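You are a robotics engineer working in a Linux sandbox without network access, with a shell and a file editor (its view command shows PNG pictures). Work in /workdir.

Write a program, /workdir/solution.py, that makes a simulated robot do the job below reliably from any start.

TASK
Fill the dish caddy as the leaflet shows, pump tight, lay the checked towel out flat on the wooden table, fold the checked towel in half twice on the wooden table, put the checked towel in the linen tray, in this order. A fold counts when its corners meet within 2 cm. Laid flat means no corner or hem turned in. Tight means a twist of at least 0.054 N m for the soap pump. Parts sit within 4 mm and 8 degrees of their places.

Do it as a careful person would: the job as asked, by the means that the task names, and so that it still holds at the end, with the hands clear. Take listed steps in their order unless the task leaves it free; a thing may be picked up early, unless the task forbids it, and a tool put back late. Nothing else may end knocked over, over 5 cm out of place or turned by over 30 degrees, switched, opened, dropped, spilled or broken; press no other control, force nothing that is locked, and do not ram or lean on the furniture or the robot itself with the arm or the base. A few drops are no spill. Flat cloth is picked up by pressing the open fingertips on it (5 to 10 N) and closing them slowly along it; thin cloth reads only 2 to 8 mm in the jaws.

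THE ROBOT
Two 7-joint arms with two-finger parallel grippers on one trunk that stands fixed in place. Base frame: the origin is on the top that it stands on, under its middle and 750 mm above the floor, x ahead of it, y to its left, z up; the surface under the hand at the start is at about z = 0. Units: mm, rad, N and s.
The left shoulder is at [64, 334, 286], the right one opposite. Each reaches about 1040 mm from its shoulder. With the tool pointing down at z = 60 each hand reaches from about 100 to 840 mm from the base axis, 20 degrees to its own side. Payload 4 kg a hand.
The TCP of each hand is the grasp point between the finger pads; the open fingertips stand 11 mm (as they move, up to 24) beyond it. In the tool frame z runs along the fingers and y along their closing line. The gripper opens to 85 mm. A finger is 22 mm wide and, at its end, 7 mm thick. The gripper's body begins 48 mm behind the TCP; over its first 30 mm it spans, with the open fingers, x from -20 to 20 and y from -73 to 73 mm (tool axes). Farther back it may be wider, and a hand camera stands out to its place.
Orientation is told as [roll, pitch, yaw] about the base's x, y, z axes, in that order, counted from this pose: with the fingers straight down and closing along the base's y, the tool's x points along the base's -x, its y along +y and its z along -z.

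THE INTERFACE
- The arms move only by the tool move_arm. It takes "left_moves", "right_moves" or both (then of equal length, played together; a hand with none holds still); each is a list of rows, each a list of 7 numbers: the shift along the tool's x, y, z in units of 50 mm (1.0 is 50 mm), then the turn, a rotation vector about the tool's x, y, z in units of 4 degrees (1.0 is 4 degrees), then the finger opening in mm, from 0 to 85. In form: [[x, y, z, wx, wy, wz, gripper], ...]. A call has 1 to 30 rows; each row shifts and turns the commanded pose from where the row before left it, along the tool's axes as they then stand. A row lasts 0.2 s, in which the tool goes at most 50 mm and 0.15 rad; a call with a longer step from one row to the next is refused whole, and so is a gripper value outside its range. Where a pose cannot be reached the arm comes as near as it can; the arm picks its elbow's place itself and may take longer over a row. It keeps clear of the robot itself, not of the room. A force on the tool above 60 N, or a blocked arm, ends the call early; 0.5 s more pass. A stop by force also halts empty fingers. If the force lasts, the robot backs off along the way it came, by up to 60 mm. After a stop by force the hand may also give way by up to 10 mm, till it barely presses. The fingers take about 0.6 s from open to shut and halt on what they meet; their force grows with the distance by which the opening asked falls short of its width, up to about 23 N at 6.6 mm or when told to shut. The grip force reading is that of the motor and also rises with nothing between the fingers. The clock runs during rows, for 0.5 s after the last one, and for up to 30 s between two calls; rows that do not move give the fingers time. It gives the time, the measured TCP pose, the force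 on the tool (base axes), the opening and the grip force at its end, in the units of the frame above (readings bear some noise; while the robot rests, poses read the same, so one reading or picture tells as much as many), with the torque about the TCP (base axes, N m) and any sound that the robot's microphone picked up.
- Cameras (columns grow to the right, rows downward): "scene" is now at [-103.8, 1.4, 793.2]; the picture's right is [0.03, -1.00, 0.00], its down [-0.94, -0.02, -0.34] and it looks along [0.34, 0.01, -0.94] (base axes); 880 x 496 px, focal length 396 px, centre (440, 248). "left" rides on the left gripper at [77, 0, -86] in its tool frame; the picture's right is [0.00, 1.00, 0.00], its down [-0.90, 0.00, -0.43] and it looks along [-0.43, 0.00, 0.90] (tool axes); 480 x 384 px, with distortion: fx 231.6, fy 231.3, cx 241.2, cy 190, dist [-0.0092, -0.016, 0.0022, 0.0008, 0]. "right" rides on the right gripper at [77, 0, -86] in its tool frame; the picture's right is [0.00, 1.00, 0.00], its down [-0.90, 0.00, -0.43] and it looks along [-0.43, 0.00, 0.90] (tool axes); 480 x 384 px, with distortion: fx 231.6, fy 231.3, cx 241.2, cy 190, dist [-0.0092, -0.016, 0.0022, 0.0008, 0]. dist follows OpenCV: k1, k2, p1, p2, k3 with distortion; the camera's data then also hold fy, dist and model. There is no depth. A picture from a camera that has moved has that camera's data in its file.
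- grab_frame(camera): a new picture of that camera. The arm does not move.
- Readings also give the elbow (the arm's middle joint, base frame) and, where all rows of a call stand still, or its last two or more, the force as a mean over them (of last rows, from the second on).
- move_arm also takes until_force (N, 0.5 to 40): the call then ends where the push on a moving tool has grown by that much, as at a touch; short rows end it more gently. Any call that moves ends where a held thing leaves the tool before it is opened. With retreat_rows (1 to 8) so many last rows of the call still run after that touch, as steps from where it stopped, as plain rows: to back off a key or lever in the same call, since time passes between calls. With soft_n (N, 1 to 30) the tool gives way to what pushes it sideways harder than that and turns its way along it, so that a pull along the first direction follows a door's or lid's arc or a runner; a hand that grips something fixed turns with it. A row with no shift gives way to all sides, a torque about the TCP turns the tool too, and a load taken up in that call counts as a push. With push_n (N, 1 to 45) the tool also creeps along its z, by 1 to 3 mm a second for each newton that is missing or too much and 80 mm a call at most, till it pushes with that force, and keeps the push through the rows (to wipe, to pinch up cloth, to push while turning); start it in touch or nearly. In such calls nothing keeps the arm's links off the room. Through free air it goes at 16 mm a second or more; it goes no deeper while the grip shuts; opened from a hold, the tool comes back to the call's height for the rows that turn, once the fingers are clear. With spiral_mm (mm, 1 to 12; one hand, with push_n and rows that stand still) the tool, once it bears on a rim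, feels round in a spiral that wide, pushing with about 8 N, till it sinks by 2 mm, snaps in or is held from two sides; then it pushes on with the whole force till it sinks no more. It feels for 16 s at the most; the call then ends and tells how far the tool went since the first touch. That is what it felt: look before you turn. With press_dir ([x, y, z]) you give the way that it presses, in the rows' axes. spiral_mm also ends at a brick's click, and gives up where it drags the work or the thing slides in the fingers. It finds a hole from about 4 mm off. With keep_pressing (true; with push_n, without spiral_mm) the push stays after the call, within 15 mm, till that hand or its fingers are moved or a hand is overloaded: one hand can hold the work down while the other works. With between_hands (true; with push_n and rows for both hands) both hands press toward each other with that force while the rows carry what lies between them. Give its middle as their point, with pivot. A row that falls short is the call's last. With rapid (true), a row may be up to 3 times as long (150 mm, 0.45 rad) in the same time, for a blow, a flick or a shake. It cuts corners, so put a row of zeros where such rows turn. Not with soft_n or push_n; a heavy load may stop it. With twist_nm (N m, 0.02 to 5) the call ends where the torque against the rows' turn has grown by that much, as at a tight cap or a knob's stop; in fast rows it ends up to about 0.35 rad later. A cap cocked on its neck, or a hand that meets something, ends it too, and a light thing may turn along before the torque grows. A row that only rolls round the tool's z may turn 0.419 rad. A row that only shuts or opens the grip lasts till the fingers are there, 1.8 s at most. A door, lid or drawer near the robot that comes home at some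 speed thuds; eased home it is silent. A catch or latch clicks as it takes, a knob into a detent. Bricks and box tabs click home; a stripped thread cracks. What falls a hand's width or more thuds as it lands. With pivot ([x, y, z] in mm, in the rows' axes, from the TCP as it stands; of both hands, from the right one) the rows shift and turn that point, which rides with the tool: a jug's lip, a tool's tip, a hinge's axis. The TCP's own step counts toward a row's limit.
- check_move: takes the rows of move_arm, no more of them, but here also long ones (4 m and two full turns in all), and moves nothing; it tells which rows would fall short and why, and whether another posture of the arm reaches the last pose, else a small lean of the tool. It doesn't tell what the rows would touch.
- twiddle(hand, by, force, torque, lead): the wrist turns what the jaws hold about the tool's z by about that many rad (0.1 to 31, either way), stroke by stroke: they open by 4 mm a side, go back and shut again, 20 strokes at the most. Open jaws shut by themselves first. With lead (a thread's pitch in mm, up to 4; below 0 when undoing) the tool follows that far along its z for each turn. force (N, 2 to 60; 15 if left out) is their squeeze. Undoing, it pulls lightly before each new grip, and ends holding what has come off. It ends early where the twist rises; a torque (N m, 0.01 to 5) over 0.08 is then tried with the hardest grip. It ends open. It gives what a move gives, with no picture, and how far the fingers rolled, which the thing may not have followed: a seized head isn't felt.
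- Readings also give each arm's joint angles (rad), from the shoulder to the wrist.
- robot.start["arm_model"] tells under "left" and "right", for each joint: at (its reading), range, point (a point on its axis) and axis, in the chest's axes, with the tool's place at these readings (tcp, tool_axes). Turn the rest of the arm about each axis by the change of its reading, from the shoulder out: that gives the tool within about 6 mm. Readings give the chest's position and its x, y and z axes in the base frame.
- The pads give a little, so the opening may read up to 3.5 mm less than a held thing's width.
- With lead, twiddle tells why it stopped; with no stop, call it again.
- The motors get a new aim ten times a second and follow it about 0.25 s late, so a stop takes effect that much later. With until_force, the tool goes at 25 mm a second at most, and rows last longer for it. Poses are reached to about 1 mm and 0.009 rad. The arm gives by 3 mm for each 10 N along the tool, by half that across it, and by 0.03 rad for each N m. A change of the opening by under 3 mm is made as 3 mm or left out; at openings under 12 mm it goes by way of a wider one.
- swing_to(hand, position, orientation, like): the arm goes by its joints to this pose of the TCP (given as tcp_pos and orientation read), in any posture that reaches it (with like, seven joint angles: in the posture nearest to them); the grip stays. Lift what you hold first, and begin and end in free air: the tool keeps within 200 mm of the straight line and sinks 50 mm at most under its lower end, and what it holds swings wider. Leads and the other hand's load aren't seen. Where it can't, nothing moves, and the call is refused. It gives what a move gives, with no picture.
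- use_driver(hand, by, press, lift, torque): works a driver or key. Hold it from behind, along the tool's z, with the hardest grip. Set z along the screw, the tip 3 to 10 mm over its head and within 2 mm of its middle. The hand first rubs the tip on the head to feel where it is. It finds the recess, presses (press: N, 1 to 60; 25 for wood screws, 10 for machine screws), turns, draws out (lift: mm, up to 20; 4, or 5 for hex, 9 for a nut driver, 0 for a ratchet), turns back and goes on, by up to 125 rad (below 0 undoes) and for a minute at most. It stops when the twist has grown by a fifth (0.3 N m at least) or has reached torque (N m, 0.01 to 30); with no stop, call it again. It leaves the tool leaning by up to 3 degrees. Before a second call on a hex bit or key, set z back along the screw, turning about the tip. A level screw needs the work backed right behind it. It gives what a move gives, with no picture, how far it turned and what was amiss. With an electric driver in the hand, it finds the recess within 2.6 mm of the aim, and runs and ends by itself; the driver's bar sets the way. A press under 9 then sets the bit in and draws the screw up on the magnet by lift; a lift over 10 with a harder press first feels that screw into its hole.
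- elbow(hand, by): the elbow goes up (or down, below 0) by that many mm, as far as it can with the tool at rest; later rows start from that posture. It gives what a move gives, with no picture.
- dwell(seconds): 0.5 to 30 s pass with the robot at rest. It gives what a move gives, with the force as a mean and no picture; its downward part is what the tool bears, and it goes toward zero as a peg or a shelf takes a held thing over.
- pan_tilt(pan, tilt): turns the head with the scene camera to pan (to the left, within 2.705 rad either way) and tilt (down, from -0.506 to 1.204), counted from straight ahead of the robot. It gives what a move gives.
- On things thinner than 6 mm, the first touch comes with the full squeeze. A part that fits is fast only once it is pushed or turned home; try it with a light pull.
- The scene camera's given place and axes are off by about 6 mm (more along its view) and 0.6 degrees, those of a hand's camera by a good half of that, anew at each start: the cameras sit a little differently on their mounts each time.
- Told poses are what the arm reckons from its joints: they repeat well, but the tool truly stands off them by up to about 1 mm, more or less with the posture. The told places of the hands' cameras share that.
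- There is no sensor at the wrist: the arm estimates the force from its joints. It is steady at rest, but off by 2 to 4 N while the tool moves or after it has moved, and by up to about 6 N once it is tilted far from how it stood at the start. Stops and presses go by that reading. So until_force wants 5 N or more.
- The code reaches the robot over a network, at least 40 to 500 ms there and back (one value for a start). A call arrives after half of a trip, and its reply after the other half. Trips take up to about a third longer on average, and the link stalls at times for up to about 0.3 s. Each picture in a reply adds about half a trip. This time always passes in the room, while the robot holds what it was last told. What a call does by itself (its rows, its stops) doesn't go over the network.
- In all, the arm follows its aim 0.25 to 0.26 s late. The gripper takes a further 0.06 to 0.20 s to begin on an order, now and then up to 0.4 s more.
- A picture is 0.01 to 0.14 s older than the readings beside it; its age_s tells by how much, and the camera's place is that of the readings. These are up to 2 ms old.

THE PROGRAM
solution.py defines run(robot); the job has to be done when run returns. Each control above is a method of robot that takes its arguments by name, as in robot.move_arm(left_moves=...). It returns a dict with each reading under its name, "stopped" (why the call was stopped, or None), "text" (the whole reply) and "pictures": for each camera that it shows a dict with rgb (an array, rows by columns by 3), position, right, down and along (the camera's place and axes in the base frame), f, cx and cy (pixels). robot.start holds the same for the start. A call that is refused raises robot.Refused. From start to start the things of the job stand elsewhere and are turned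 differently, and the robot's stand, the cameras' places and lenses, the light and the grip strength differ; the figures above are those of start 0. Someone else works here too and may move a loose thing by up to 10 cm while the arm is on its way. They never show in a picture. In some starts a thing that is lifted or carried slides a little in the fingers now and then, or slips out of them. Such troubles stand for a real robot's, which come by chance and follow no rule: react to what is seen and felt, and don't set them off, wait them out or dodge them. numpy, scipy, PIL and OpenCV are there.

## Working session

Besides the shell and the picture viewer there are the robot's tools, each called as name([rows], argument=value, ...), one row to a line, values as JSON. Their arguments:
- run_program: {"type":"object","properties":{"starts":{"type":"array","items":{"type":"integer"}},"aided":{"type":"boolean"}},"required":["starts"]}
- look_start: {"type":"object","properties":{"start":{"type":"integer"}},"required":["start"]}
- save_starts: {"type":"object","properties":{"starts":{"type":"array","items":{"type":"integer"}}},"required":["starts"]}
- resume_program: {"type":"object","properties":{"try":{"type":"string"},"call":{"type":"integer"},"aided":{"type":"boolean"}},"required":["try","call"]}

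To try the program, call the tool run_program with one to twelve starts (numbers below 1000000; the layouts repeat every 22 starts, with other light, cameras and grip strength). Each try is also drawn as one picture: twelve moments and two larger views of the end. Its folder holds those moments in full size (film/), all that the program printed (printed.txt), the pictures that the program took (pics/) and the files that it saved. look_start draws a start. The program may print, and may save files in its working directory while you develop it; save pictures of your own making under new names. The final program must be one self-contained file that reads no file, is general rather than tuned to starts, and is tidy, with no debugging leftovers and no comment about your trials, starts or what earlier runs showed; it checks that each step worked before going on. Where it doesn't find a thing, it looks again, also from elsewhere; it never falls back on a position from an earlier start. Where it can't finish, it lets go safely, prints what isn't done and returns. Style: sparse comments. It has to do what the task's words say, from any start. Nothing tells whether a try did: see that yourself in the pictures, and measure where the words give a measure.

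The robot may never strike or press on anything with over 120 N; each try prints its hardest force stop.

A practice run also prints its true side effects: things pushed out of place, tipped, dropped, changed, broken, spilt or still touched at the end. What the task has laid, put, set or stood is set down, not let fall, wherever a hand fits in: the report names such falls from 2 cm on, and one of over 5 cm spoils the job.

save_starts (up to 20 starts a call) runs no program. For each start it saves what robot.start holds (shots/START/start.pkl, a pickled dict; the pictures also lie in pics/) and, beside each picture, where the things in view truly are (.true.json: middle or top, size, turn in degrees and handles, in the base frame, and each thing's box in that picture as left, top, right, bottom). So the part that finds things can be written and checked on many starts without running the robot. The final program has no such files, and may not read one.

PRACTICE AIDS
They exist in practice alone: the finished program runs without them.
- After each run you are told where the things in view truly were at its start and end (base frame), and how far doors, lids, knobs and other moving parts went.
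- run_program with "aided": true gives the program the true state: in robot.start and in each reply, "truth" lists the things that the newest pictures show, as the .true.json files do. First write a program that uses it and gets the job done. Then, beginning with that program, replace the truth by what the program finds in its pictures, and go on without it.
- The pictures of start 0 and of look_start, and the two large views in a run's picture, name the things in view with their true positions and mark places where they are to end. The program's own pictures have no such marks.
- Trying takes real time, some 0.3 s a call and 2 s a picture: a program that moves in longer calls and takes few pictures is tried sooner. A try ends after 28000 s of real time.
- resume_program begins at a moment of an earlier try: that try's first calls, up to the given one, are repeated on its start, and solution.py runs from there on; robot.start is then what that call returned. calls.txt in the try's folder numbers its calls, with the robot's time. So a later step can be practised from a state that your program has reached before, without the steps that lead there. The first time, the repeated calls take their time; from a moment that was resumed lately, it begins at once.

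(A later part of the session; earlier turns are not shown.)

```bash
cd /workdir; cat dev/run_x.py dev/run_flat.py dev/run_e.py dev/run_caddy.py dev/dbg.py dev/dbg2.py dev/last.sh dev/t24.py dev/util.py
```

```text
def setup(robot):
    rig=Rig(robot); t=Towel(rig,-45); t.brink=566
    rig.offset['scene']=vec(-0.9,-3.4,-2.3,9.4,-2.9,-3.); t.tray.aside=True; t.tray.home=Thing(TRAY,(382,102,0)); return t
def cor(rig):
    rig.look('scene'); return np.array(tru(rig,'checked towel')['own_corners'])
def grab(t,opening=40,push=11,tilt=0.1,inset=8):
    t.park(); cloth=t.see(); ring=cloth.bounds(cloth.edge)
    r=cloth.rectangle(SIZES[2],(25,25),14); ring=ring if r is None else r
    a, b = min(ring[:2], ring[2:], key=lambda side: side[0][0] + side[1][0])
    along = unit(a - b) * np.sign((a - b)[1]); inward=np.cross(along, UP)
    spots = {hand: Spot((a + b) / 2 + SIDE[hand] * (norm(a - b) / 2 - 23) * along + inset * inward, heading(along), inward) for hand in HANDS}
    return t.take(cloth, spots, [], opening=opening, push=push, tilt=tilt)
def transfer(t,mode,**k):
    hold=grab(t,**k); rig=t.rig; y=hold.centre[1]; offs(rig,'  pinched')
    if mode=='a':
        hold.carry([hold.centre-(50,0,0),at_height(hold.centre-(60,0,0),10)],step=15)
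    else:
        hold.carry([at_height(hold.centre,200)],step=20); hold.carry([vec(480,y,200)],ABREAST,step=20); note('  hang z',cor(rig)[:,2])
        if mode=='c':
            t.draw_in(hold,t.brink-170); hold.carry([vec(t.brink-190,y,11)],step=8)
        else:
            hold.carry([vec(530,y,200)],step=20)
            hold.carry([vec(530-138*math.sin(a)-12*a,y,max(138*math.cos(a),10)) for a in np.linspace(0,1.5,11)],step=20)
            if mode=='b': hold.carry([hold.centre-(20,0,-6),hold.centre-(50,0,0)],step=15)
    offs(rig,'  laid'); let_go(rig,HANDS,26); t.park(); offs(rig,mode)
def fold2(t,inset=8,opening=40,push=11,tilt=0.1,near_old=False,more=1):
    t.park(); cloth=t.see(); ring=cloth.rectangle(SIZES[1],(25,25),14); y=t.middle-185; rig=t.rig
    near, far = sorted(((ring[0] + ring[1]) / 2, (ring[2] + ring[3]) / 2), key=lambda p: p[0] + 0.5 * p[1])
    way, drop = unit(far - near), SIZES[1][0] / 2
    hold = t.take(cloth, {"left": Spot(far - inset * way, heading(way)+math.pi/2,-way), "right": Spot(near + inset * way, heading(way)+math.pi/2,way)}, t.lanes(y), opening, push, tilt)
    note('  pinched',cor(rig).astype(int).tolist())
    hold.half += more
    hold.carry([at_height(hold.centre, drop + 36)], step=25)
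    hold.carry([vec(480, y, drop + 36)], ABREAST, step=25); note('  hang',cor(rig).astype(int).tolist())
    t.draw_in(hold, t.brink - drop - 5)
    hold.carry([vec(t.brink - drop - 25, y, 11)], step=8); offs(rig,'  laid')
    let_go(rig, HANDS); t.park(); offs(rig,'fold2')
def up(rig,hands,dz,grips):
    rig.trace({h:[(rig.pos(h)+dz*(i+1)/len(grips)*UP,rig.axes(h)) for i in range(len(grips))] for h in hands},grips)
def stage(t,c0,tag):
    rig=t.rig; rig.look('left'); note('  ',tag,'w',[rig.width(h) for h in HANDS],'z',[rig.pos(h)[2].item() for h in HANDS],'F',[rig.force(h)[2].item() for h in HANDS],(cor(rig)-c0)[:,1])
def rehold(rig):
    pts={h:rig.pos(h)+TIPS*rig.axes(h)[:,2] for h in HANDS}
    hold=Hold(rig,{h:Spot(pts[h],heading(-rig.axes(h)[:,0])) for h in HANDS}); hold.twist={h:heading(-rig.axes(h)[:,0])-hold.bearing for h in HANDS}
    hold.measure(); return hold
def rel(rig,tag):
    c=cor(rig); a,b=(rig.pos(h) for h in HANDS); v=unit(a-b); d=c-a; w=unit(np.cross(v,vec(1,0,0))); 
    note(tag,'v',(d@v).round(),'u',(d@w).round(),'x',d[:,0].round())
def slide_out(t,over,push=8):
    rig=t.rig; t.park(); cloth=t.see(); ring=cloth.rectangle(SIZES[1],(25,25),14)
    hem=sorted(sorted(ring,key=lambda p:-p[0])[:2],key=lambda p:-p[1]); along=unit(hem[0]-hem[1]); out=np.cross(along,UP)
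    spots={h:Spot(p-60*out-SIDE[h]*40*along,0.0,out) for h,p in zip(HANDS,hem)}
    hold=t.hover(cloth,spots,(),14); rig.move(hold.over_spots(9),step=25); hold.stroke([14]*6,[0]*6,push)
    d={h:565+over-p[0] for h,p in zip(HANDS,hem)}; n=int(max(d.values())/5)+1
    rig.trace({h:[(rig.pos(h)+out*d[h]*(i+1)/n,rig.axes(h)) for i in range(n)] for h in HANDS},push_n=push)
    rig.shift(HANDS,70*UP,step=25); note('slid',d,cor(rig).tolist())
    return ring
def under(x,y,z,tilt,width,yaw=math.pi/2):
    R=rot([0,tilt,0])@down(yaw); n=vec(math.cos(tilt),0,-math.sin(tilt))
    return vec(x,y,z)-n*width/2-tip_length(width)*R[:,2],R
def scoop(t,hand,y,deep=26,T=0.7,b=565,pics=False):
    rig=t.rig; W=70; rig.grip[hand]=W
    rig.fly({hand:under(b+34,y,40,0.3,W)},140)
    rig.move({hand:under(b+22,y,-deep,0.4,W)},step=20,until_force=12)
    rig.move({hand:under(b+4,y,-deep,T,W)},step=8); note('under',cor(rig).tolist(),rig.force(hand)); pics and rig.look(hand)
    rig.move({hand:under(b+3,y,4,T-0.15,W)},step=5); note('risen',cor(rig).tolist(),rig.force(hand)); pics and rig.look(hand)
    ws=[*np.linspace(W,0,11)[1:],0,0,0]
    rig.trace({hand:[under(b+3,y,4,T-0.15,w) for w in [W,*ws[:-1]]]},ws); note('shut',cor(rig).tolist(),rig.force(hand),rig.width(hand),rig.now[hand+'_grip_force']); pics and rig.look(hand)
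def scoop(t,hand,y,deep=28,T=0.7,b=565,pics=False):
    rig=t.rig; W=72; rig.grip[hand]=W
    rig.fly({hand:under(b+46,y,40,0.3,W)},140)
    rig.move({hand:under(b+30,y,-deep,0.4,W)},step=20)
    rig.move({hand:under(b+16,y,-deep,T,W)},step=8)
    rig.move({hand:under(b-4,y,-deep,T,W)},step=2,until_force=5)
    p,R=rig.pose(hand); x=b+(p-under(b,y,-deep,T,W)[0])[0]; note('side',x,cor(rig).tolist(),rig.force(hand)); pics and rig.look(hand); x+=3
    rig.move({hand:under(x,y,-deep,T,W)},step=5)
    rig.move({hand:under(x,y,4,T-0.15,W)},step=5); note('risen',cor(rig).tolist(),rig.force(hand)); pics and rig.look(hand)
    ws=[*np.linspace(W,0,11)[1:],0,0,0]
    rig.trace({hand:[under(x,y,4,T-0.15,w) for w in [W,*ws[:-1]]]},ws); note('shut',cor(rig).tolist(),rig.force(hand),rig.width(hand),rig.now[hand+'_grip_force']); pics and rig.look(hand)
    rig.move({hand:under(x-8,y,20,0,0)},step=10)
def run(robot):
    global ROUNDS
    ROUNDS=16
    rig=Rig(robot); rig.fly({'left':(vec(380,300,300),down(-1.57))},300)
    caddy=Caddy(rig); caddy.find_station()
    towel=Towel(rig,caddy.station.p[1]+515)
    try: towel.put_away(); print('DONE')
    except Failed as why: print('FAILED',why)
def setup(robot):
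    rig=Rig(robot); t=Towel(rig,-45); t.brink=566
    rig.offset['scene']=vec(-0.9,-3.4,-2.3,9.4,-2.9,-3.); t.tray.aside=True; t.tray.home=Thing(TRAY,(382,102,0)); return t
def run(robot):
    global ROUNDS
    t=setup(robot); ROUNDS=8
    try: t.put_away(); print('DONE')
    except Failed as why: print('FAILED',why)
def run(robot):
    global TRIES
    TRIES=3
    rig=Rig(robot); rig.fly({'left':(vec(380,300,300),down(-1.57))},300)
    try: Caddy(rig).fill()
    except Failed as why: print('FAILED',why)


def spy(cls,name,show):
    f=getattr(cls,name)
    def g(self,*a,**k):
        r=f(self,*a,**k)
        try: show(self,a,k,r)
        except Exception as e: note('spy',name,repr(e))
        return r
    setattr(cls,name,g)
np.set_printoptions(precision=1,suppress=True,linewidth=200)
def T(t): return 'None' if t is None else f'{t.p} t{math.degrees(t.tilt()):.0f} s{t.score:.2f}'
LOG=open('log.txt','w')
def note(*a): LOG.write(' '.join(map(str,a))+'\n'); LOG.flush()
N=[0]
def _call(s,a,k,r):
    N[0]+=1
    if k.get('until_force')==11 and r: note('  MET',s.pos('right'),s.force('right'),r[:20])
    if a[0]=='twiddle' and (r or s.now['strokes']>1): note('  tw',s.now['fingers rolled'],s.now['strokes'],s.pos('right'),r)
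    opts={x:(round(v,2) if isinstance(v,float) else v) for x,v in k.items() if 'moves' not in x and x not in ('press_dir','like','position','orientation')}
    if a[0]!='twiddle' and (r or (opts and 'twist_nm' not in opts and 'push_n' not in opts and 'pan' not in opts)) and not ('until_force' in k and (not r or 'as was asked' in r)) and not (a[0]=='elbow' and k['by']<80):
        hs=[h for h in HANDS if h+'_moves' in k or k.get('hand')==h]
        extra=[l[:160] for l in s.now['text'].split('\n') if (':' not in l[:32] or 'sound' in l) and 'joints allow' not in l]
        note('  #%d t%.0f'%(N[0],s.now['t']),a[0],opts,*[f"{h[0]}{s.pos(h)} F{s.force(h)} w{s.width(h)}/{s.now[h+'_grip_force']}" for h in hs],(r or '').replace('the force on the tool changed by as much as was asked; the commanded pose now lies on the','TOUCH')[:110],*extra)
spy(Rig,'call',_call)
spy(Rig,'look',lambda s,a,k,r:N.__setitem__(0,N[0]+1))
if 'Caddy' in globals():
    spy(Caddy,'find_station',lambda s,a,k,r:note('station',T(s.station),s.rig.offset['right']))
    spy(Caddy,'search',lambda s,a,k,r:note('found',a[0].name,T(r)))
    spy(Caddy,'take',lambda s,a,k,r:note('took #%d'%N[0],a[0].name,'w',s.rig.width('right'),s.rig.now['right_grip_force'],'held',r.p,rotvec(r.R)*57.3))
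    spy(Caddy,'align',lambda s,a,k,r:note('align #%d'%N[0],r.p-a[1].p,rotvec(r.R@a[1].R.T)*57.3,'seat',s.seat(a[0]).p,'el',s.rig.now['right_elbow'][2],'UNSEEN'*(r is a[1])))
    spy(Caddy,'lower',lambda s,a,k,r:note('lower %.1f'%r,s.rig.pos('right')))
    spy(Caddy,'inspect',lambda s,a,k,r:note('inspect #%d'%N[0],a[0].name,r,T(s.things[a[0].name]),s.things[a[0].name].p-s.seat(a[0]).p,'yaw %.0f'%math.degrees(heading(s.things[a[0].name].R[:,0])),'caddy',s.caddy.p,'%.1f'%math.degrees(heading(s.caddy.R[:,0]))))
    spy(Caddy,'holding',lambda s,a,k,r:r or note('EMPTY',s.rig.width('right'),s.rig.grip['right'],s.rig.now['right_grip_force']))

def tw(rig,tag):
    r=rig.robot.grab_frame(camera='scene'); N[0]+=1
    for t in r.get('truth',[]):
        if t['name']=='checked towel':
            c=np.array(t['own_corners']);note(tag,'#%d t%.0f'%(N[0],rig.now['t']),c.astype(int).tolist(),'open',t['lies_open'],'top',t['top_z'],np.linalg.norm(c-np.roll(c,1,0),axis=1).round().astype(int)); return t
_look=Rig.look
def look(s,camera):
    pass
    g=s.robot.grab_frame
    def keep(**k):
        s.last=g(**k); return s.last
    s.robot.grab_frame=keep
    try: return _look(s,camera)
    finally: s.robot.grab_frame=g
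try: Rig.look=look
except Exception: pass
def tru(rig,name):
    return next((t for t in getattr(rig,'last',{}).get('truth',[]) if t['name']==name),None)
def _see(s,a,k,r):
    t=tru(s.rig,'checked towel'); more=[]
    if t:
        c=np.array(t['own_corners']); g=[round(norm(c[i]-c[j])) for i,j in itertools.combinations(range(4),2) if norm(c[i]-c[j])<70]
        more=['TRUE',c.astype(int).tolist(),t['lies_open'],t['top_z'],*(['GAPS',g] if g else [])]
    note('see #%d t%.0f'%(N[0],s.rig.now['t']),'a%.2f'%(r.area/LENGTH/BREADTH),[c.point[:2].round().astype(int).tolist() for c in r.corners],*more)
spy(Towel,'see',_see)
def enter(cls,name,show):
    f=getattr(cls,name)
    def g(self,*a,**k):
        show(self,a,k); return f(self,*a,**k)
    setattr(cls,name,g)
for n in ('spread','lay_out','draw_out','smooth','fold_once','push_out','fold_again','stow'): enter(Towel,n,lambda s,a,k,n=n:note('>>',n,'#%d'%N[0]))
_pinch=Hold.pinch
def pinch(s,*a):
    try: return _pinch(s,*a)
    finally: PLOG and note('pinch #%d'%N[0],*[f"{h[0]}{p.point[:2].round()} y{math.degrees(s.twist[h]+s.bearing):.0f} w{s.rig.width(h)}/{s.rig.now[h+'_grip_force']}" for h,p in s.spots.items()])
Hold.pinch=pinch
spy(Hold,'stretch',lambda s,a,k,r:note('stretched %.0f'%(2*s.half+10)))
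spy(Towel,'find_brink',lambda s,a,k,r:note('brink',s.brink))
spy(Tray,'find',lambda s,a,k,r:note('tray #%d'%N[0],r[0].p,'%.1f s%.2f'%(math.degrees(heading(r[0].R[:,1])),r[0].score),*([tru(s.rig,'linen tray')[x] for x in ('centre','yaw')] if tru(s.rig,'linen tray') else ())))
spy(Tray,'true_scene_camera',lambda s,a,k,r:note('scene',s.rig.offset['scene'],'right',s.rig.offset['right']))
def print(*a): note('>>',*a)

_move=Rig.move
def move(s,goals,*a,**k):
    try: return _move(s,goals,*a,**k)
    except Failed as e:
        if 'fell short' in str(e): note('  SHORT #%d'%N[0],*[f'{h[0]} goal{p} at{s.pos(h)} dR{norm(rotvec(s.axes(h).T@R)):.2f} q{s.joints(h)}' for h,(p,R) in goals.items()],[l[:150] for l in s.now['text'].split('\n') if ':' not in l[:32]])
        raise
Rig.move=move

_hm=Cloth.has_moved
Cloth.has_moved=lambda s,v:(note('chk #%d'%N[0]),_hm(s,v))[1]

_stroke=Hold.stroke
def stroke(s,w,*a):
    f0=[s.rig.force(h)[2] for h in s.spots]
    try: return _stroke(s,w,*a)
    finally:
        if VERB: note('   stroke',np.array(f0),'->',np.array([s.rig.force(h)[2] for h in s.spots]),'z',np.array([s.rig.pos(h)[2] for h in s.spots]),'w',[s.rig.width(h) for h in s.spots])
Hold.stroke=stroke
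VERB=0; PLOG=1
def offs(rig,tag=''):
    """corner offsets about their mean: u toward the free edge, v along the crease"""
    rig.look('scene'); t=tru(rig,'checked towel'); c=np.array(t['own_corners']); m=c.mean(0)
    d=(m-np.array(t['centre']))[:2]; k=int(abs(d[0])>abs(d[1])); u=np.eye(3)[k]*np.sign(d[k]); v=np.eye(3)[1-k]*np.sign(d[1-k])
    o=np.argsort(c[:,2],kind='stable'); gap=max(norm(a-b) for a,b in itertools.combinations(c,2))
    note('OFFS',tag,'u',((c-m)@u).round().astype(int),'v',((c-m)@v).round().astype(int),'z',c[:,2].astype(int),'max %.0f'%gap,'top',t['top_z'])
cd /workdir; d=$(ls -d runs/* | tail -1); grep -v '^chk\|^moved? 0.00' $d/log.txt | cut -c1-${1:-260}
import sys,time; sys.path.insert(0,'/workdir/dev'); from util import *
exec(open('/workdir/solution.py').read()); note=lambda *a:None
ims=[]
for run,n in (('082',-1),('084',-1),('048_start0',3),('048_start0',-1),('081',0)):
    F=sorted(glob.glob(f'/workdir/runs/{run}*/pics/*scene.png')); view=View(pic(F[n])); t0=time.time()
    g=Evidence([view], (60, -350), (620, 560), TRAY.tones, 5, 32).guesses(TRAY, [(np.eye(3), turns(180, 4) - math.pi / 2, [0])], 3)
    T=[refine(x,[view],spread=LEVEL) for x in g]; print(run,[(t.p.round(),round(math.degrees(heading(t.R[:,0]))),round(t.score,2)) for t in T],round(time.time()-t0,1),SURE); ims.append(view.rgb[60:420,100:700])
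save('a',grid(ims[:4],2))
import sys,pickle,json,glob,os; sys.path.insert(0,'/workdir/dev')
import numpy as np, cv2
def pic(path):
    d=json.load(open(path[:-4]+'.json')); d['rgb']=cv2.imread(path)[:,:,::-1].copy(); return d
def save(name,im): cv2.imwrite('/workdir/out/'+name+'.png',np.ascontiguousarray(im[:,:,::-1]) if im.ndim==3 else im)
def grid(ims,cols):
    H=max(i.shape[0] for i in ims);W=max(i.shape[1] for i in ims)
    ims=[np.pad(i,((0,H-i.shape[0]),(0,W-i.shape[1]),(0,0))) for i in ims]
    while len(ims)%cols: ims.append(ims[0]*0)
    return np.vstack([np.hstack(ims[i:i+cols]) for i in range(0,len(ims),cols)])
```

```bash
cd /workdir; cat dev/parts.py
```

```text
# ---------------------------------------------------------------- the caddy and its parts

def turns(period, step):
    return np.radians(np.arange(0, period, step))


def tipped(degrees, roll=0):
    return rot([0, math.radians(degrees), 0]) @ rz(math.radians(roll))


RING, SLOT, POCKET = vec(0, -64.5, 14), vec(0, -4.3, 14), vec(0, 67.9, 14)
FLOORS = (0, 8)
HOLE = vec(130, 75, 70)
BOARD_SOLIDS = [(box((320, 220, 8), (105.4, 0, 4)), "grey"), (box((24, 24, 62), HOLE - 31 * UP), "grey")]
POST = Shape(BOARD_SOLIDS[1:], [lathe((3.5, 0), middle=HOLE, sides=12)], spacing=2)
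CADDY_SOLIDS = [(box((78, 126.5, 28), (0, 35.75, 22)), "cream"), (box((78, 71.5, 6), (0, -63.25, 11)), "cream"),
                (lathe((32.3, 0), (32.3, 13.8), middle=RING), "cream")]
OPENINGS = [frame((67, 31), SLOT + 22 * UP), frame((48.2, 48.2), POCKET + 22 * UP), lathe((28.3, 13.8), middle=RING)]
BOARD, CADDY, STATION = Shape(BOARD_SOLIDS), Shape(CADDY_SOLIDS, OPENINGS), Shape(BOARD_SOLIDS + CADDY_SOLIDS, OPENINGS)
# What stands round the board: the leaflet behind the caddy, the wall and the table.
SURROUNDINGS = Shape([(np.vstack([box((250, 520, 0), (-190, -90, 0)), box((60, 520, 0), (-240, -90, 280))]), None),
                      (box((900, 20, 900), (100, -365, 450)), None), (box((1200, 1200, 20), (100, 0, -10)), None)],
                     spacing=500)


Grasp = collections.namedtuple("Grasp", "p R width rank")


def grasps(sides, holds, leans=range(-60, 61, 10)):
    """Tool poses in a part's frame, from (heading, width there) and (height between the pads, tips beyond it)."""
    return [Grasp(height * UP + (beyond - tip_length(width)) * R[:, 2], R, width, rank)
            for yaw, width in sides for lean in leans for R in [down(yaw, math.radians(lean))]
            for rank, (height, beyond) in enumerate(holds)]


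def all_round(width, step=15):
    return [(a, width) for a in turns(360, step)]


# rests: (axes, turns about the vertical, heights of the floor); rims: how far above its seat it may catch;
# alike: turns that leave a seated part the same; shoves: more grasps, for moving it to where there is room.
# gropes: where to feel for the opening, as mm across and along the jaws' line and a swing about that line.
RINGS = [(0, 0), (0, 0), (1.3, 0), (-1.3, 0), (0, 1.2), (0, -1.2), (0, 0), (2.5, 0), (-2.5, 0), (1.2, 1.2), (-1.2, -1.2),
         (-1.2, 1.2), (1.2, -1.2), (0, 0), (3.7, 0), (-3.7, 0), (0, 2.4), (0, -2.4)]
SWINGS = [(0, along, 0.014 * k) for along, n in ((0, 6), (0.8, 3), (-0.8, 3)) for k in sorted(range(-n, n + 1), key=abs)]
Part = collections.namedtuple("Part", "name shape rests seat rims alike grasps shoves gropes", defaults=[RINGS])
ROUND = [rz(a) for a in turns(360, 15)]
SQUARE = [rz(a) for a in turns(360, 90)]
LYING = (-105, -90, 90, 105)
CUP = Part(
    "drip cup", Shape([(lathe((27.2, -15), (27.7, 15.4)), "grey")], [lathe((25.3, 15.4))]),
    [(tipped(0), [0], FLOORS), (tipped(15), turns(360, 45), [0]), (tipped(90), turns(360, 15), FLOORS)],
    RING + 15 * UP, [14], ROUND, grasps(all_round(55), [(8, 5), (12, 2)]), grasps(all_round(55), [(0, 8)], LYING))
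BRUSH = Part(
    "palm brush", Shape([(lathe((21.2, -33), (21.2, -10.5)), "wood"), (lathe((22, -10.5), (22, 0)), "wood"),
                         (lathe((9.5, 0), (15.6, 14), (16, 27), (10, 33)), "wood")]),
    [(tipped(0), [0], FLOORS), (tipped(19), turns(360, 30), [0]), (tipped(90), turns(360, 15), FLOORS)],
    RING + 37 * UP, [26], ROUND, grasps(all_round(32), [(21, 11), (21, 6)]), grasps(all_round(44), [(-8, 8)], LYING))
SPONGE = Part(
    "sponge", Shape([(pillow((63.6, 27.6, 51.4), 3.5), "pink")]),
    [(tipped(*t), turns(180, 10), FLOORS) for t in ((0, 0), (90, 0), (90, 90))] +
    [(tipped(*t), turns(360, 12), [0]) for t in ((14, 90), (10, 0))],
    SLOT + 26 * UP, [22], SQUARE[::2], grasps(list(zip(turns(360, 90), (28, 64, 28, 64))), [(12, 11), (14, 4)]),
    grasps(list(zip(turns(360, 90), (28, 64, 28, 64))), [(0, 7), (14, 7)], LYING))
FLASK = Part(
    "flask", Shape([(pillow((45.8, 45.8, 80), 4, (0, 0, -8.5)), "orange"), (lathe((11, 31.5), (11, 48.2)), "orange")],
                   [lathe((7, 48.2))]),
    [(tipped(0), turns(90, 10), FLOORS), (tipped(12), turns(360, 15), [0]), (tipped(90), turns(360, 10), FLOORS)],
    POCKET + 48.5 * UP, [22], SQUARE, grasps(all_round(46, 90), [(12, 14), (16, 8)]),
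    grasps(all_round(46, 90), [(-8, 10), (12, 10), (-28, 10)], LYING) + grasps(all_round(22, 30), [(41, 6)], [0]))
PUMP_TOP = [lathe((14.7, -8.8), (14.7, 8.8), sides=20), lathe((4.2, 8.8), (4.2, 25.3), sides=12),
            lathe((8.6, 25.3), (8.6, 34.7), sides=16), box((24, 6, 6), (20, 0, 31))]
STANDING_PUMP = Shape([(solid, "slate") for solid in PUMP_TOP])
PUMP = Part(
    "pump", Shape([*((solid, "black") for solid in PUMP_TOP), (lathe((2.7, -68.5), (2.7, -8.8), sides=12), "white")]),
    [(tipped(t, roll), turns(360, 8), FLOORS) for t in (80, 92, 113) for roll in (-70, 70)] +
    [(tipped(90, 180), turns(360, 8), FLOORS)],
    POCKET + 100 * UP, [65, 6], [rz(-0.07)], grasps(all_round(30, 10), [(0, 7), (0, 4)], (0, 20, 30, 40, 50, 60)),
    grasps(all_round(30, 10), [(0, 6), (-8, 6), (8, 6)], (-115, -90, -70, 70, 90, 115)) +
    grasps(all_round(5, 10), [(-23, 6), (-33, 6), (-45, 6), (-58, 6)], (-115, -90, 90, 115)))
# A lying pump is first stood in the post on the board, to be taken from above.
PARKED_PUMP = PUMP._replace(seat=HOLE + 8.8 * UP, rims=[60], alike=ROUND, gropes=SWINGS)
PARTS = CUP, BRUSH, SPONGE, FLASK, PUMP


@functools.lru_cache(maxsize=None)
def hand_cloud(width):
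    """Points on the fingers, palm, camera and wrist."""
    fine = [Shape([(block, None)], spacing=5 if i < 2 else 9).point for i, block in enumerate(hand_blocks(width))]
    camera = Shape([(box((62, 50, 50), (69, 0, -98)), None)], spacing=9).point
    wrist = lathe(*((44 if z > -170 else 52, z) for z in range(-95, -360, -22)), sides=16)
    return np.vstack([*fine, camera, wrist])


def room(points, things, enough=20.0):
    """The least distance from these points to these things."""
    least = enough
    for thing in things:
        low, high = thing.shape.corners.min(0) - enough, thing.shape.corners.max(0) + enough
        own = thing.own(points)
        near = np.all((own > low) & (own < high), 1)
        if near.any():
            least = min(least, float(thing.distance(points[near]).min()))
    return least


def hand_room(p, R, widths, things):
    """The room round a hand that comes along its fingers to this pose, and opens or shuts there."""
    stages = [(0, w) for w in widths] + [(back, max(widths)) for back in (20, 45)]
    return room(np.vstack([p + (hand_cloud(w) - back * UP) @ R.T for back, w in stages]), things)


def eye(target, yaw, distance, slant=0.0):
    """The tool's pose that shows the target in the clear part of its picture, `slant` off the vertical."""
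    R = down(yaw, slant - 0.18)
    return target - distance * (flat(yaw) * math.sin(slant) - UP * math.cos(slant)) - R @ LENS, R


def strain(R, gap):
    """What a tool pose costs: by its slant and its lack of room."""
    slant = 1 + R[2, 2]
    return slant + 4 * slant ** 2 + 4 * R[2, 1] ** 2 + 3 * math.exp(-gap / 2.5)


def awkward(arm, p, R):
    """A cost for leaning the hand so that the wrist comes round the shoulder, where the elbow sinks."""
    return 3 * max(R[:, 2] @ flat(heading(p - arm.point[0])), 0) + 2 * max(R[1, 2], 0) * (p[0] < 330)


def plan(arm, choices, starts, ends, others):
    """The best way to bring a part from where it is to one of the ends: (start, grasp, opening, end), or None."""
    options = []
    for start, grasp in itertools.product(starts, choices):
        p, R = start.world(grasp.p), start.R @ grasp.R
        if R[2, 2] > -0.4 or abs(R[2, 1]) > 0.3 or room(p + hand_cloud(grasp.width + 5) @ R.T, [start]) < 1:
            continue
        for opening, cost in ((grasp.width + 18, 0), (grasp.width + 9, 0.4)):
            gap = hand_room(p, R, (grasp.width, opening), others)
            if gap > 1.5:
                cost += strain(R, gap) + 0.3 * grasp.rank + (grasp.width < 10)
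                options += [(cost + strain(S, 20) + 0.08 * abs(spin_between(R, S)) + 4 * max(S[2, 0], 0),
                             start, grasp, opening, end)
                            for end in ends for S in [end.R @ grasp.R] if S[2, 2] < -0.45 and S[2, 0] < 0.45]
                break

    @functools.lru_cache(maxsize=None)
    def reaches(*pose):
        p, R = vec(*pose[:3]), np.reshape(pose[3:], (3, 3))
        return all(arm.solve(p + offset, R)[1] > 0.07 for offset in (0, 70 * UP, -70 * R[:, 2]))

    best = math.inf, None
    for cost, start, grasp, opening, end in sorted(options, key=lambda o: o[0]):
        if cost > best[0] - 0.3:
            break
        poses = [(thing.world(grasp.p), thing.R @ grasp.R) for thing in (start, end)]
        if all(reaches(*p.round(), *R.round(3).flat) for p, R in poses):
            gap = hand_room(*poses[1], (grasp.width, grasp.width + 10), others)
            cost += 1.5 * math.exp(-gap / 2.5) + sum(awkward(arm, *pose) for pose in poses)
            if gap > 1.5 and cost < best[0]:
                best = cost, (start, grasp, opening, end)
    return best[1]


def plan_part(arm, part, thing, seat, station, others):
    """A plan into the seat or, failing that, to a free spot on the board from which there is one."""
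    def both_ways(t):
        return [t, Thing(t.shape, t.p, t.R @ tipped(180))] if part is SPONGE else [t]

    seats = [Thing(part.shape, seat.p, seat.R @ turn) for turn in part.alike]
    direct = plan(arm, part.grasps, both_ways(thing), seats, others)
    if direct:
        return direct, True
    axis = thing.R[:, 2]
    level = rot(unit(np.cross(UP, axis)) * ((thing.tilt() > 0.8) * math.pi / 2 - thing.tilt())) @ thing.R
    spots = [station.world((x, y, 8)) for x in (200, 160, 120) for y in (-45, -15, 15)]
    for spot, yaw in itertools.product(sorted(spots, key=lambda s: -room(s[None] + 20 * UP, others[3:], 110))[:3],
                                       (0.7, 1.2, -1.4, 2.4, -2.4)):
        R = rz(yaw - heading(axis)) @ level
        end = Thing(part.shape, spot - UP * (part.shape.corners @ R[2]).min(), R)
        if room(end.world(part.shape.point), others[3:]) > 10 and plan(arm, part.grasps, both_ways(end), seats, others):
            shove = plan(arm, part.grasps + part.shoves, [thing], [end], others)
            if shove:
                return shove, False
    raise Failed(f"there is no room to take the {part.name}")
```

```bash
cd /workdir; cat dev/caddy.py
```

```text
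# ---------------------------------------------------------------- filling the caddy

SURE = 0.36
TRIES = 8
THREAD, PITCH, TWIST = 4 * math.pi, 3.0, 0.078
OVERVIEW = [((170, 30, 30), 1.57, 330, -0.2), ((160, 0, 30), 2.3, 330, 0.1), ((180, 0, 30), 3.14, 300, 0.2),
            ((160, 0, 30), 4.71, 330, 0.3)]
CLOSE_UP = [((0, 0, 30), 3.14, 210, 0.1), ((0, 0, 30), 1.9, 230, 0.1)]


class Caddy:
    """Finds the caddy and its parts and puts them together with the right hand."""

    def __init__(self, rig):
        self.rig, self.hand, self.arm = rig, "right", rig.arm["right"]
        self.station = self.caddy = self.post = None
        self.things, self.done, self.opening = {}, [], OPEN

    def others(self, part):
        return [*(Thing(shape, self.station.p, self.station.R) for shape in (SURROUNDINGS, BOARD)), self.caddy,
                *(thing for name, thing in self.things.items() if name != part.name)]

    def screens(self, part):
        return self.others(part)[1:]

    def track_caddy(self, views, spread, extra=()):
        screens = [self.things[name] for name in self.things if name in self.done] + list(extra)
        caddy = refine(self.caddy, views, screens, (spread, spread, 0.01, 0.01, 0.01, 10 * spread))
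        if caddy.score > SURE * 0.8:
            self.caddy = caddy

    def views(self, looks, shift=(0, 0, 0)):
        views = []
        for target, yaw, distance, slant in looks:
            for lean in (0, -0.25, 0.25):
                p, R = eye(self.station.world(vec(*target) + shift), yaw, distance, slant + lean)
                if self.arm.solve(p, R)[1] > 0.07 and hand_room(p, R, [OPEN], self.others(CUP)) > 12:
                    self.rig.fly({self.hand: (p, R)}, 160)
                    views.append(self.rig.look(self.hand))
                    break
        return views

    def find_station(self):
        """Finds the board, then fits it and the hand camera's true mount to a round of pictures."""
        rig = self.rig
        for y, yaw in ((-520, 1.57), (-560, 2.8), (-350, 2.4), (-680, 1.3)):
            rig.fly({self.hand: eye(vec(390, y, 0), yaw, 420, -0.1)}, 300)
            view = rig.look(self.hand)
            guesses = Evidence([view], (120, y - 220), (560, y + 220), STATION.tones, 4, 76).guesses(
                STATION, [(np.eye(3), turns(360, 5), [0])], 3)
            self.station = max((refine(g, [view], spread=(15, 15, 0.01, 0.01, 0.01, 80)) for g in guesses),
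                               key=lambda t: t.score)
            if self.station.score < 0.25:
                continue
            self.caddy = Thing(CADDY, self.station.p, self.station.R)
            guess, views = self.station, self.views(OVERVIEW + CLOSE_UP)

            def place(x):
                rig.offset[self.hand] = x[6:]
                for v in views:
                    v.mount(x[6:])
                return guess.nudged(x)

            self.station = settle(place, (15, 15, 0.01, 0.01, 0.01, 40, 3, 3, 4, 6, 6, 6), views,
                                  reaches=(16, 12, 8, 6, 4, 3, 2, 1.5))
            if self.station.score > SURE:
                self.caddy, self.post = (Thing(shape, self.station.p, self.station.R) for shape in (CADDY, POST))
                self.track_caddy(views, 3)
                return views[:len(OVERVIEW)]
        raise Failed("the caddy was not found")

    def search(self, part, evidence, views):
        screens = self.screens(part)
        found = [refine(guess, views, screens) for guess in evidence.guesses(part.shape, part.rests, 8)]
        if part is PUMP:
            best = max(found, key=lambda t: t.score)
            found += [refine(Thing(part.shape, best.p, best.R @ rz(a)), views, screens) for a in turns(360, 45)]
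        if part.name in self.things:
            found.append(refine(self.things[part.name], views, screens))
        free = [t for t in found if room(t.world(np.vstack(part.shape.cores)), screens) > -2 or self.seated(part, t)]
        return max(free, key=lambda t: t.score, default=None)

    def survey(self, views=None):
        """Finds every part that is not yet in the caddy, looking farther afield for those that are missing."""
        wanted = [part for part in (FLASK, SPONGE, PUMP, CUP, BRUSH) if part.name not in self.done]
        if views is None:
            views = self.views(OVERVIEW[:1])
            if all(p.name in self.things and refine(self.things[p.name], views, self.screens(p),
                                                    (1, 1, 1, 20, 20, 20)).score > SURE for p in wanted):
                return
            views += self.views(OVERVIEW[1:])
        for shift in ((0, 0, 0), (-110, 0, 0), (30, 190, 0), (0, -150, 0), (60, 0, 0), (-60, 330, 0)):
            if any(shift):
                views = self.views(OVERVIEW, shift)
            middle = self.station.world(vec(165, 10, 0) + shift)
            evidence = Evidence(views, middle - (190, 240, 0), middle + (190, 240, 0),
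                                {tone for part in wanted for tone in part.shape.tones}, top=150)
            for part in list(wanted):
                thing = self.search(part, evidence, views)
                self.things.pop(part.name, None)
                if thing and thing.score > SURE:
                    self.things[part.name] = thing
                    wanted.remove(part)
            if not wanted:
                return
        if any(part is self.next_part() for part in wanted):
            raise Failed(f"the {self.next_part().name} was not found")

    def next_part(self):
        return next(part for part in PARTS if part.name not in self.done)

    def seat(self, part):
        base = self.post if part is PARKED_PUMP else self.caddy
        p = base.world(part.seat)
        if part is PUMP and FLASK.name in self.things:
            p = at_height(self.things[FLASK.name].world(48 * UP), p[2])
        return Thing(part.shape, p, base.R)

    def seated(self, part, thing):
        seat = self.seat(part)
        off = thing.p - seat.p
        tilt = min(thing.tilt(), math.pi - thing.tilt()) if part is SPONGE else thing.tilt()
        if part.name == PUMP.name:
            return norm(off[:2]) < 5 and -18 < off[2] < 8 and tilt < 0.2
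        return norm(off[:2]) < 3.2 and abs(off[2]) < 4.5 and tilt < 0.1

    def align(self, part, held):
        """One picture shows both the held part and its seat. Returns the part's pose in the tool's frame."""
        rig = self.rig
        if not self.holding():
            raise Slipped(f"the {part.name} has left the fingers")
        tool, view = Thing(None, *rig.pose(self.hand)), rig.look(self.hand)
        fits = [settle(lambda x: guess.nudged(x).on(tool), (1.5, 0.7, 1.5, 15, 15, 25), [view], self.screens(part),
                       (6, 4, 3, 2, 1.5))
                for guess in (held.nudged(np.r_[-sag * UP @ tool.R, 0, turn, 0])
                              for sag, turn in ((0, 0), (4, 0), (8, 0), (12, 0), (0, 70), (0, -70), (0, 150), (0, -150)))]
        best = max(fits, key=lambda t: t.score + 0.08 * (t is fits[0]))
        if best.score < 0.25:
            return held
        if part is PUMP:
            self.things[FLASK.name] = refine(self.things[FLASK.name], [view], [self.caddy, best], (1, 1, 0.3, 3, 3, 10))
        elif part is PARKED_PUMP:
            self.post = refine(self.post, [view], [best], (0.8, 0.8, 0.3, 0.1, 0.1, 0.1))
        else:
            self.track_caddy([view], 0.8, [best])
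        return best.within(tool)

    def holding(self):
        asked, squeeze = self.rig.grip[self.hand], self.rig.now[self.hand + "_grip_force"]
        return self.rig.width(self.hand) > asked + 1.5 or (asked > 5 and squeeze > 2)

    def shut(self, opening, width):
        """Closes the fingers slowly on something of this width."""
        rig, firm = self.rig, max(min(width - 12, 0.66 * width), 0)
        widths = [*np.arange(opening - 4, max(width - 8, 0), -4), firm]
        with contextlib.suppress(Slipped):
            rig.trace({self.hand: [rig.pose(self.hand)] * len(widths)}, widths)
        with contextlib.suppress(Slipped):
            rig.trace({self.hand: [rig.pose(self.hand)] * 3}, [firm] * 3)

    def take(self, part, start, grasp, opening):
        """Looks once more from close by, and grips. Returns the part's pose in the tool's frame."""
        rig, hand = self.rig, self.hand
        R = start.R @ grasp.R
        rig.fly({hand: (start.world(grasp.p) - 70 * R[:, 2], R)}, 160)
        start = refine(start, [rig.look(hand)], self.screens(part), (6, 6, 1.2, 25, 25, 100))
        if start.score < SURE * 0.85:
            raise Failed(f"the {part.name} is not where it was")
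        p, R = start.world(grasp.p), start.R @ grasp.R
        self.opening = min(opening, OPEN)
        rig.set_grip([hand], self.opening)
        rig.move({hand: (p - 38 * R[:, 2], R)})
        if rig.move({hand: (p, R)}, step=10, until_force=11) and norm(rig.pos(hand) - p) > 3.5:
            raise Failed(f"the fingers met something on the way to the {part.name}")
        self.shut(self.opening, grasp.width)
        if not self.holding() or rig.width(hand) > grasp.width + 4:
            raise Failed(f"the {part.name} is not between the fingers")
        held = Thing(part.shape, start.p, start.R).within(Thing(None, *rig.pose(hand)))
        return held.nudged(vec(0, -held.world(grasp.p @ UP * UP)[1], 0, 0, 0, 0))

    def tool_for(self, held, end, above=0.0):
        R = end.R @ held.R.T
        return end.p + above * UP - R @ held.p, R

    def carry(self, part, held, goal):
        """To the goal, no higher than the things on the way ask for."""
        rig, start = self.rig, self.rig.pose(self.hand)
        cloud = np.vstack([hand_cloud(round(rig.width(self.hand)))[::3], held.world(held.shape.point[::3])])
        laps = rig.route(self.hand, goal)[1]
        for height in range(int(start[0][2]) + 20, 260, 15):
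            ends = [(at_height(p, max(p[2], height)), R) for p, R in (start, goal)]
            if all(room(p + cloud @ R.T, self.others(part)) > 11 for p, R in blend(*ends, np.linspace(0, 1, 30), laps)[0]):
                break
        rig.fly({self.hand: goal}, height)

    def lower(self, held, end, to=-3, rims=(), force=6):
        """Straight down, gently where it may touch. Returns how far above the end the held thing stopped."""
        p, R = self.tool_for(held, end)
        heights = [self.rig.pos(self.hand)[2] - p[2]]
        while heights[-1] > to:
            slow = any(-3 < heights[-1] - rim < 8 for rim in (0, *rims))
            heights.append(max(heights[-1] - (2 if slow else 5), to))
        self.rig.trace({self.hand: [(p + h * UP, R) for h in heights]}, until_force=force)
        return self.rig.pos(self.hand)[2] - p[2]

    def insert(self, part, held, turn):
        """Past each rim in turn: by eye at first, then by feel. Returns whether the part went in, and how it is held."""
        rig, hand = self.rig, self.hand

        def end(across=0.0, along=0.0, swing=0.0):
            seat = self.seat(part)
            jaws = unit(at_height(seat.R @ turn @ held.R[1], 0))
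            return Thing(part.shape, seat.p + along * jaws + across * np.cross(jaws, UP), rot(swing * jaws) @ seat.R @ turn)

        self.carry(part, held, self.tool_for(held, end(), part.rims[0] + 16))
        held = self.align(part, held)
        for rim, to in zip(part.rims, [r + 6 for r in part.rims[1:]] + [-3]):
            for attempt, grope in enumerate(part.gropes):
                if attempt == 0 or (not any(grope) and part is not PARKED_PUMP):
                    rig.move({hand: self.tool_for(held, end(), rim + 4)}, step=12)
                    held = self.align(part, held)
                p, R = self.tool_for(held, end(*grope), rim + 3)
                if hand_room(p - (rim + 3) * UP, R, [round(rig.width(hand))], self.others(part)) < -1:
                    return False, held
                rig.move({hand: (p, R)}, step=12)
                short = self.lower(held, end(*grope), to, [rim])
                if max(to, 0) + 3.5 < short < rim - 6:
                    short = self.lower(held, end(*grope), to, force=12)
                if short < max(to, 0) + 3.5:
                    break
            else:
                return False, held
        return True, held

    def let_go(self, width):
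        rig, hand = self.rig, self.hand
        rig.trace({hand: [rig.pose(hand)] * 4}, [min(width + more, OPEN) for more in (0, 5, 10, 10)])
        rig.shift([hand], -55 * rig.axes(hand)[:, 2], step=20)
        rig.set_grip([hand], OPEN)

    def move_part(self, part):
        """One pick and place: into the seat, or to a spot with more room. Returns which it was."""
        (start, grasp, opening, end), direct = plan_part(
            self.arm, part, self.things[part.name], self.seat(part), self.station, self.others(part))
        taken, placed = self.take(part, start, grasp, opening), False
        try:
            if direct:
                placed, held = self.insert(part, taken, self.seat(part).R.T @ end.R)
        except Slipped:
            raise
        except Failed as why:
            print(f"{part.name}: {why}")
        if not placed:
            held, end = taken, start if direct else end
            self.carry(part, held, self.tool_for(held, end, 18))
            self.lower(held, end, -3)
        self.things[part.name] = held.on(Thing(None, *self.rig.pose(self.hand)))
        self.let_go(grasp.width)
        return placed

    def inspect(self, part):
        """Whether the part sits in its place, by two close looks."""
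        target = self.station.own(self.seat(part).p)
        views = self.views([(target, yaw, 215, slant) for yaw, slant in ((3.14, 0.25), (1.7, 0.1))])
        self.track_caddy(views, 5, [self.things[part.name]])
        guesses = [self.things[part.name]]
        if part.name == PUMP.name:
            guesses = [Thing(STANDING_PUMP, guesses[0].p, rz(a)) for a in turns(360, 12)]
        thing = self.things[part.name] = max((refine(guess, views, self.screens(part), (4, 4, 4, 50, 50, 120))
                                              for guess in guesses), key=lambda t: t.score)
        return thing.score > SURE * 0.8 and self.seated(part, thing)

    def screw(self):
        """Turns the pump down by its collar, the nozzle between the fingers, till it is tight."""
        rig, hand, pump = self.rig, self.hand, self.things[PUMP.name]
        lowest = heading(pump.p - self.arm.point[0]) + 0.3
        yaw = lowest + 5.7 - (lowest + 5.7 - heading(pump.R[:, 0])) % math.pi
        rig.fly({hand: (pump.p + 75 * UP, down(yaw))}, 190)
        if rig.move({hand: (pump.p + 17.5 * UP, down(yaw))}, step=12, until_force=11):
            raise Failed("the fingers met something on the way to the collar")
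        turned, tight = 0.0, False
        while not tight and turned < THREAD + 4:
            stroke = float(np.clip(THREAD - 0.5 - turned, 0.15, 1))
            if yaw - stroke < lowest + 0.2:
                rig.set_grip([hand], OPEN)
                yaw += math.pi
                rig.move({hand: (at_height(pump.p, rig.pos(hand)[2]), down(yaw))})
            tight = "twist" in (rig.call("twiddle", hand=hand, by=stroke, lead=PITCH, torque=TWIST) or "")
            rig.grip[hand] = rig.width(hand)
            if not 26 < rig.width(hand) < 55:
                raise Failed("the collar was not between the fingers")
            turned += rig.now["fingers rolled"]
            yaw += wrap(heading(-rig.axes(hand)[:, 0]) - yaw)
        if tight:
            self.shut(45, 30)
            rig.trace({hand: [(rig.pos(hand), down(yaw - a)) for a in (0.03, 0.06, 0.085, 0.085)]})
        self.things[PUMP.name] = Thing(pump.shape, rig.pos(hand) - 17.5 * UP, pump.R)
        rig.set_grip([hand], OPEN)
        rig.shift([hand], 60 * UP)
        return tight and self.inspect(PUMP) and self.things[PUMP.name].p[2] < self.seat(PUMP).p[2] - 3

    def back_off(self):
        rig, hand = self.rig, self.hand
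        rig.set_grip([hand], min(max(rig.width(hand), self.opening), OPEN))
        if rig.pos(hand)[2] < 150:
            rig.shift([hand], -50 * rig.axes(hand)[:, 2], step=20, until_force=30)
        rig.set_grip([hand], OPEN)

    def put(self, part):
        """One attempt at a part. Returns whether it then sits in its place."""
        def there(stage):
            return part.name in self.things and self.seated(stage, self.things[part.name]) and self.inspect(stage)

        if not there(part):
            if not (part is PUMP and there(PARKED_PUMP)):
                self.survey()
                if part is PUMP and self.things[part.name].tilt() > 0.3:
                    if not (self.move_part(PARKED_PUMP) and there(PARKED_PUMP)):
                        return False
            if not ((self.seated(part, self.things[part.name]) or self.move_part(part)) and self.inspect(part)):
                return False
        return part is not PUMP or self.screw()

    def fill(self):
        self.survey(self.find_station())
        for part in PARTS:
            for _ in range(TRIES):
                try:
                    if self.put(part):
                        self.done.append(part.name)
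                        break
                except Failed as why:
                    print(f"{part.name}: {why}")
                    self.back_off()
            else:
                raise Failed(f"the {part.name} could not be put in its place")
```

```bash
cd /workdir; ls runs | tr '\n' ' '; echo; ls runs/084_start0 runs/084_start0/pics | head -30; grep -l "^see" runs/*/log.txt | wc -l; grep "^see\|^tray" runs/048_start0/log.txt | cut -c1-150 | head -20; ls runs/048_start0/pics | head -40 | tr '\n' ' '
```

```text
002_start1 004_start0 005_start0 006_start0 007_start0 008_start0 009_start0 010_start0 010_start9 011_start9 012_start9 013_start9 014_start44 014_start45 014_start46 014_start47 014_start48 014_start49 014_start50 014_start51 014_start52 014_start53 014_start54 014_start55 015_start56 015_start57 015_start58 015_start59 015_start60 015_start61 015_start62 015_start63 015_start64 015_start65 016_start1 017_start1 018_start1 018_start19 019_start1 019_start19 020_start1 021_start1 022_start1 023_start1 024_start19 025_start19 026_start19 027_start0 027_start13 027_start4 027_start5 027_start7 027_start8 028_start8 029_start0 029_start10 029_start11 029_start13 029_start3 029_start6 029_start7 029_start9 030_start13 030_start3 030_start6 030_start7 030_start9 031_start0 031_start11 031_start19 031_start21 031_start3 031_start7 032_start0 032_start11 032_start19 032_start3 033_start0 033_start11 033_start19 033_start3 034_start0 034_start11 034_start19 034_start3 035_start0 036_start0 037_start0 038_start0 039_start0 040_start0 041_start0 042_start0 043_start0 044_start0 045_start0 046_start0 047_start0 048_start0 049_start0 050_start0 051_start0 052_start0 053_start0 054_start0 055_start0 056_start0 057_start0 058_start0 059_start0 060_start0 061_start0 062_start0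 063_start0 064_start0 065_start0 066_start0 067_start0 068_start0 069_start0 070_start0 071_start0 072_start0 073_start0 074_start0 075_start0 076_start0 077_start0 078_start0 079_start0 080_start0 081_start0 082_start0 083_start0 084_start0 
runs/084_start0:
calls.txt
film
film.png
log.txt
pics
printed.txt
solution.py

runs/084_start0/pics:
447_scene.json
447_scene.png
448_scene.json
448_scene.png
450_scene.json
450_scene.png
454_scene.json
454_scene.png
464_scene.json
464_scene.png
467_scene.json
467_scene.png
469_scene.json
469_scene.png
474_scene.json
474_scene.png
475_scene.json
475_scene.png
49
see #3 t479 a0.97 [[221, -288], [543, -304], [556, 179], [227, 178]] TRUE [[223, 180, 7], [551, 180, 6], [545, -305, 4], [220, -295, 5]] 0.96 13.0
see #13 t494 a0.99 [[219, -301], [545, -304], [555, 178], [225, 186]] TRUE [[222, 186, 4], [551, 180, 6], [546, -305, 4], [217, -306, 5]] 0.98 9.0
see #27 t523 a0.96 [[227, -299], [556, -285], [564, 161], [231, 183]] TRUE [[228, 183, 4], [560, 162, 6], [559, -286, 4], [225, -303, 5]] 0.95 22.0
see #44 t559 a1.00 [[221, -288], [550, -282], [543, 205], [212, 194]] TRUE [[209, 195, 5], [540, 205, 6], [553, -286, 3], [219, -292, 6]] 1.0 9.0
see #60 t599 a0.51 [[287, -211], [521, -209], [527, 123], [284, 123]] TRUE [[520, -214, 1], [523, 120, 1], [526, 124, 4], [524, -208, 8]] 0.52 13.0 GA
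see #77 t645 a0.24 [[368, -349], [523, -359], [515, -111], [355, -109]] TRUE [[524, -119, 3], [524, -128, 3], [512, -115, 1], [510, -108, 11]] 0.26 27
tray #83 [389.  370.7   0. ] 89.5 s0.50
tray #94 [380.6 102.2  -0. ] 89.7 s0.77 [379.0, 102.0, 14.0] 90.0
see #96 t680 a0.24 [[368, -349], [524, -359], [515, -111], [356, -109]] TRUE [[524, -119, 3], [524, -128, 3], [512, -115, 1], [510, -108, 11]] 0.26 27
tray #99 [380.6 102.2  -0. ] 89.6 s0.77 [379.0, 102.0, 14.0] 90.0
see #114 t721 a0.29 [[501, 25]] TRUE [[489, 13, 5], [482, 34, 7], [500, 38, 5], [496, 25, 11]] 0.26 30.0 GAPS [22, 27, 15, 19, 17, 15]
292_scene.json 292_scene.png 295_scene.json 295_scene.png 298_scene.json 298_scene.png 305_scene.json 305_scene.png 308_scene.json 308_scene.png 319_scene.json 319_scene.png 322_scene.json 322_scene.png 337_scene.json 337_scene.png 340_scene.json 340_scene.png 354_scene.json 354_scene.png 357_scene.json 357_scene.png 372_scene.json 372_scene.png 375_scene.json 375_scene.png 378_scene.json 378_scene.png 389_scene.json 389_scene.png 391_scene.json 391_scene.png 394_scene.json 394_scene.png 397_scene.json 397_scene.png 409_scene.json 409_scene.png 
```

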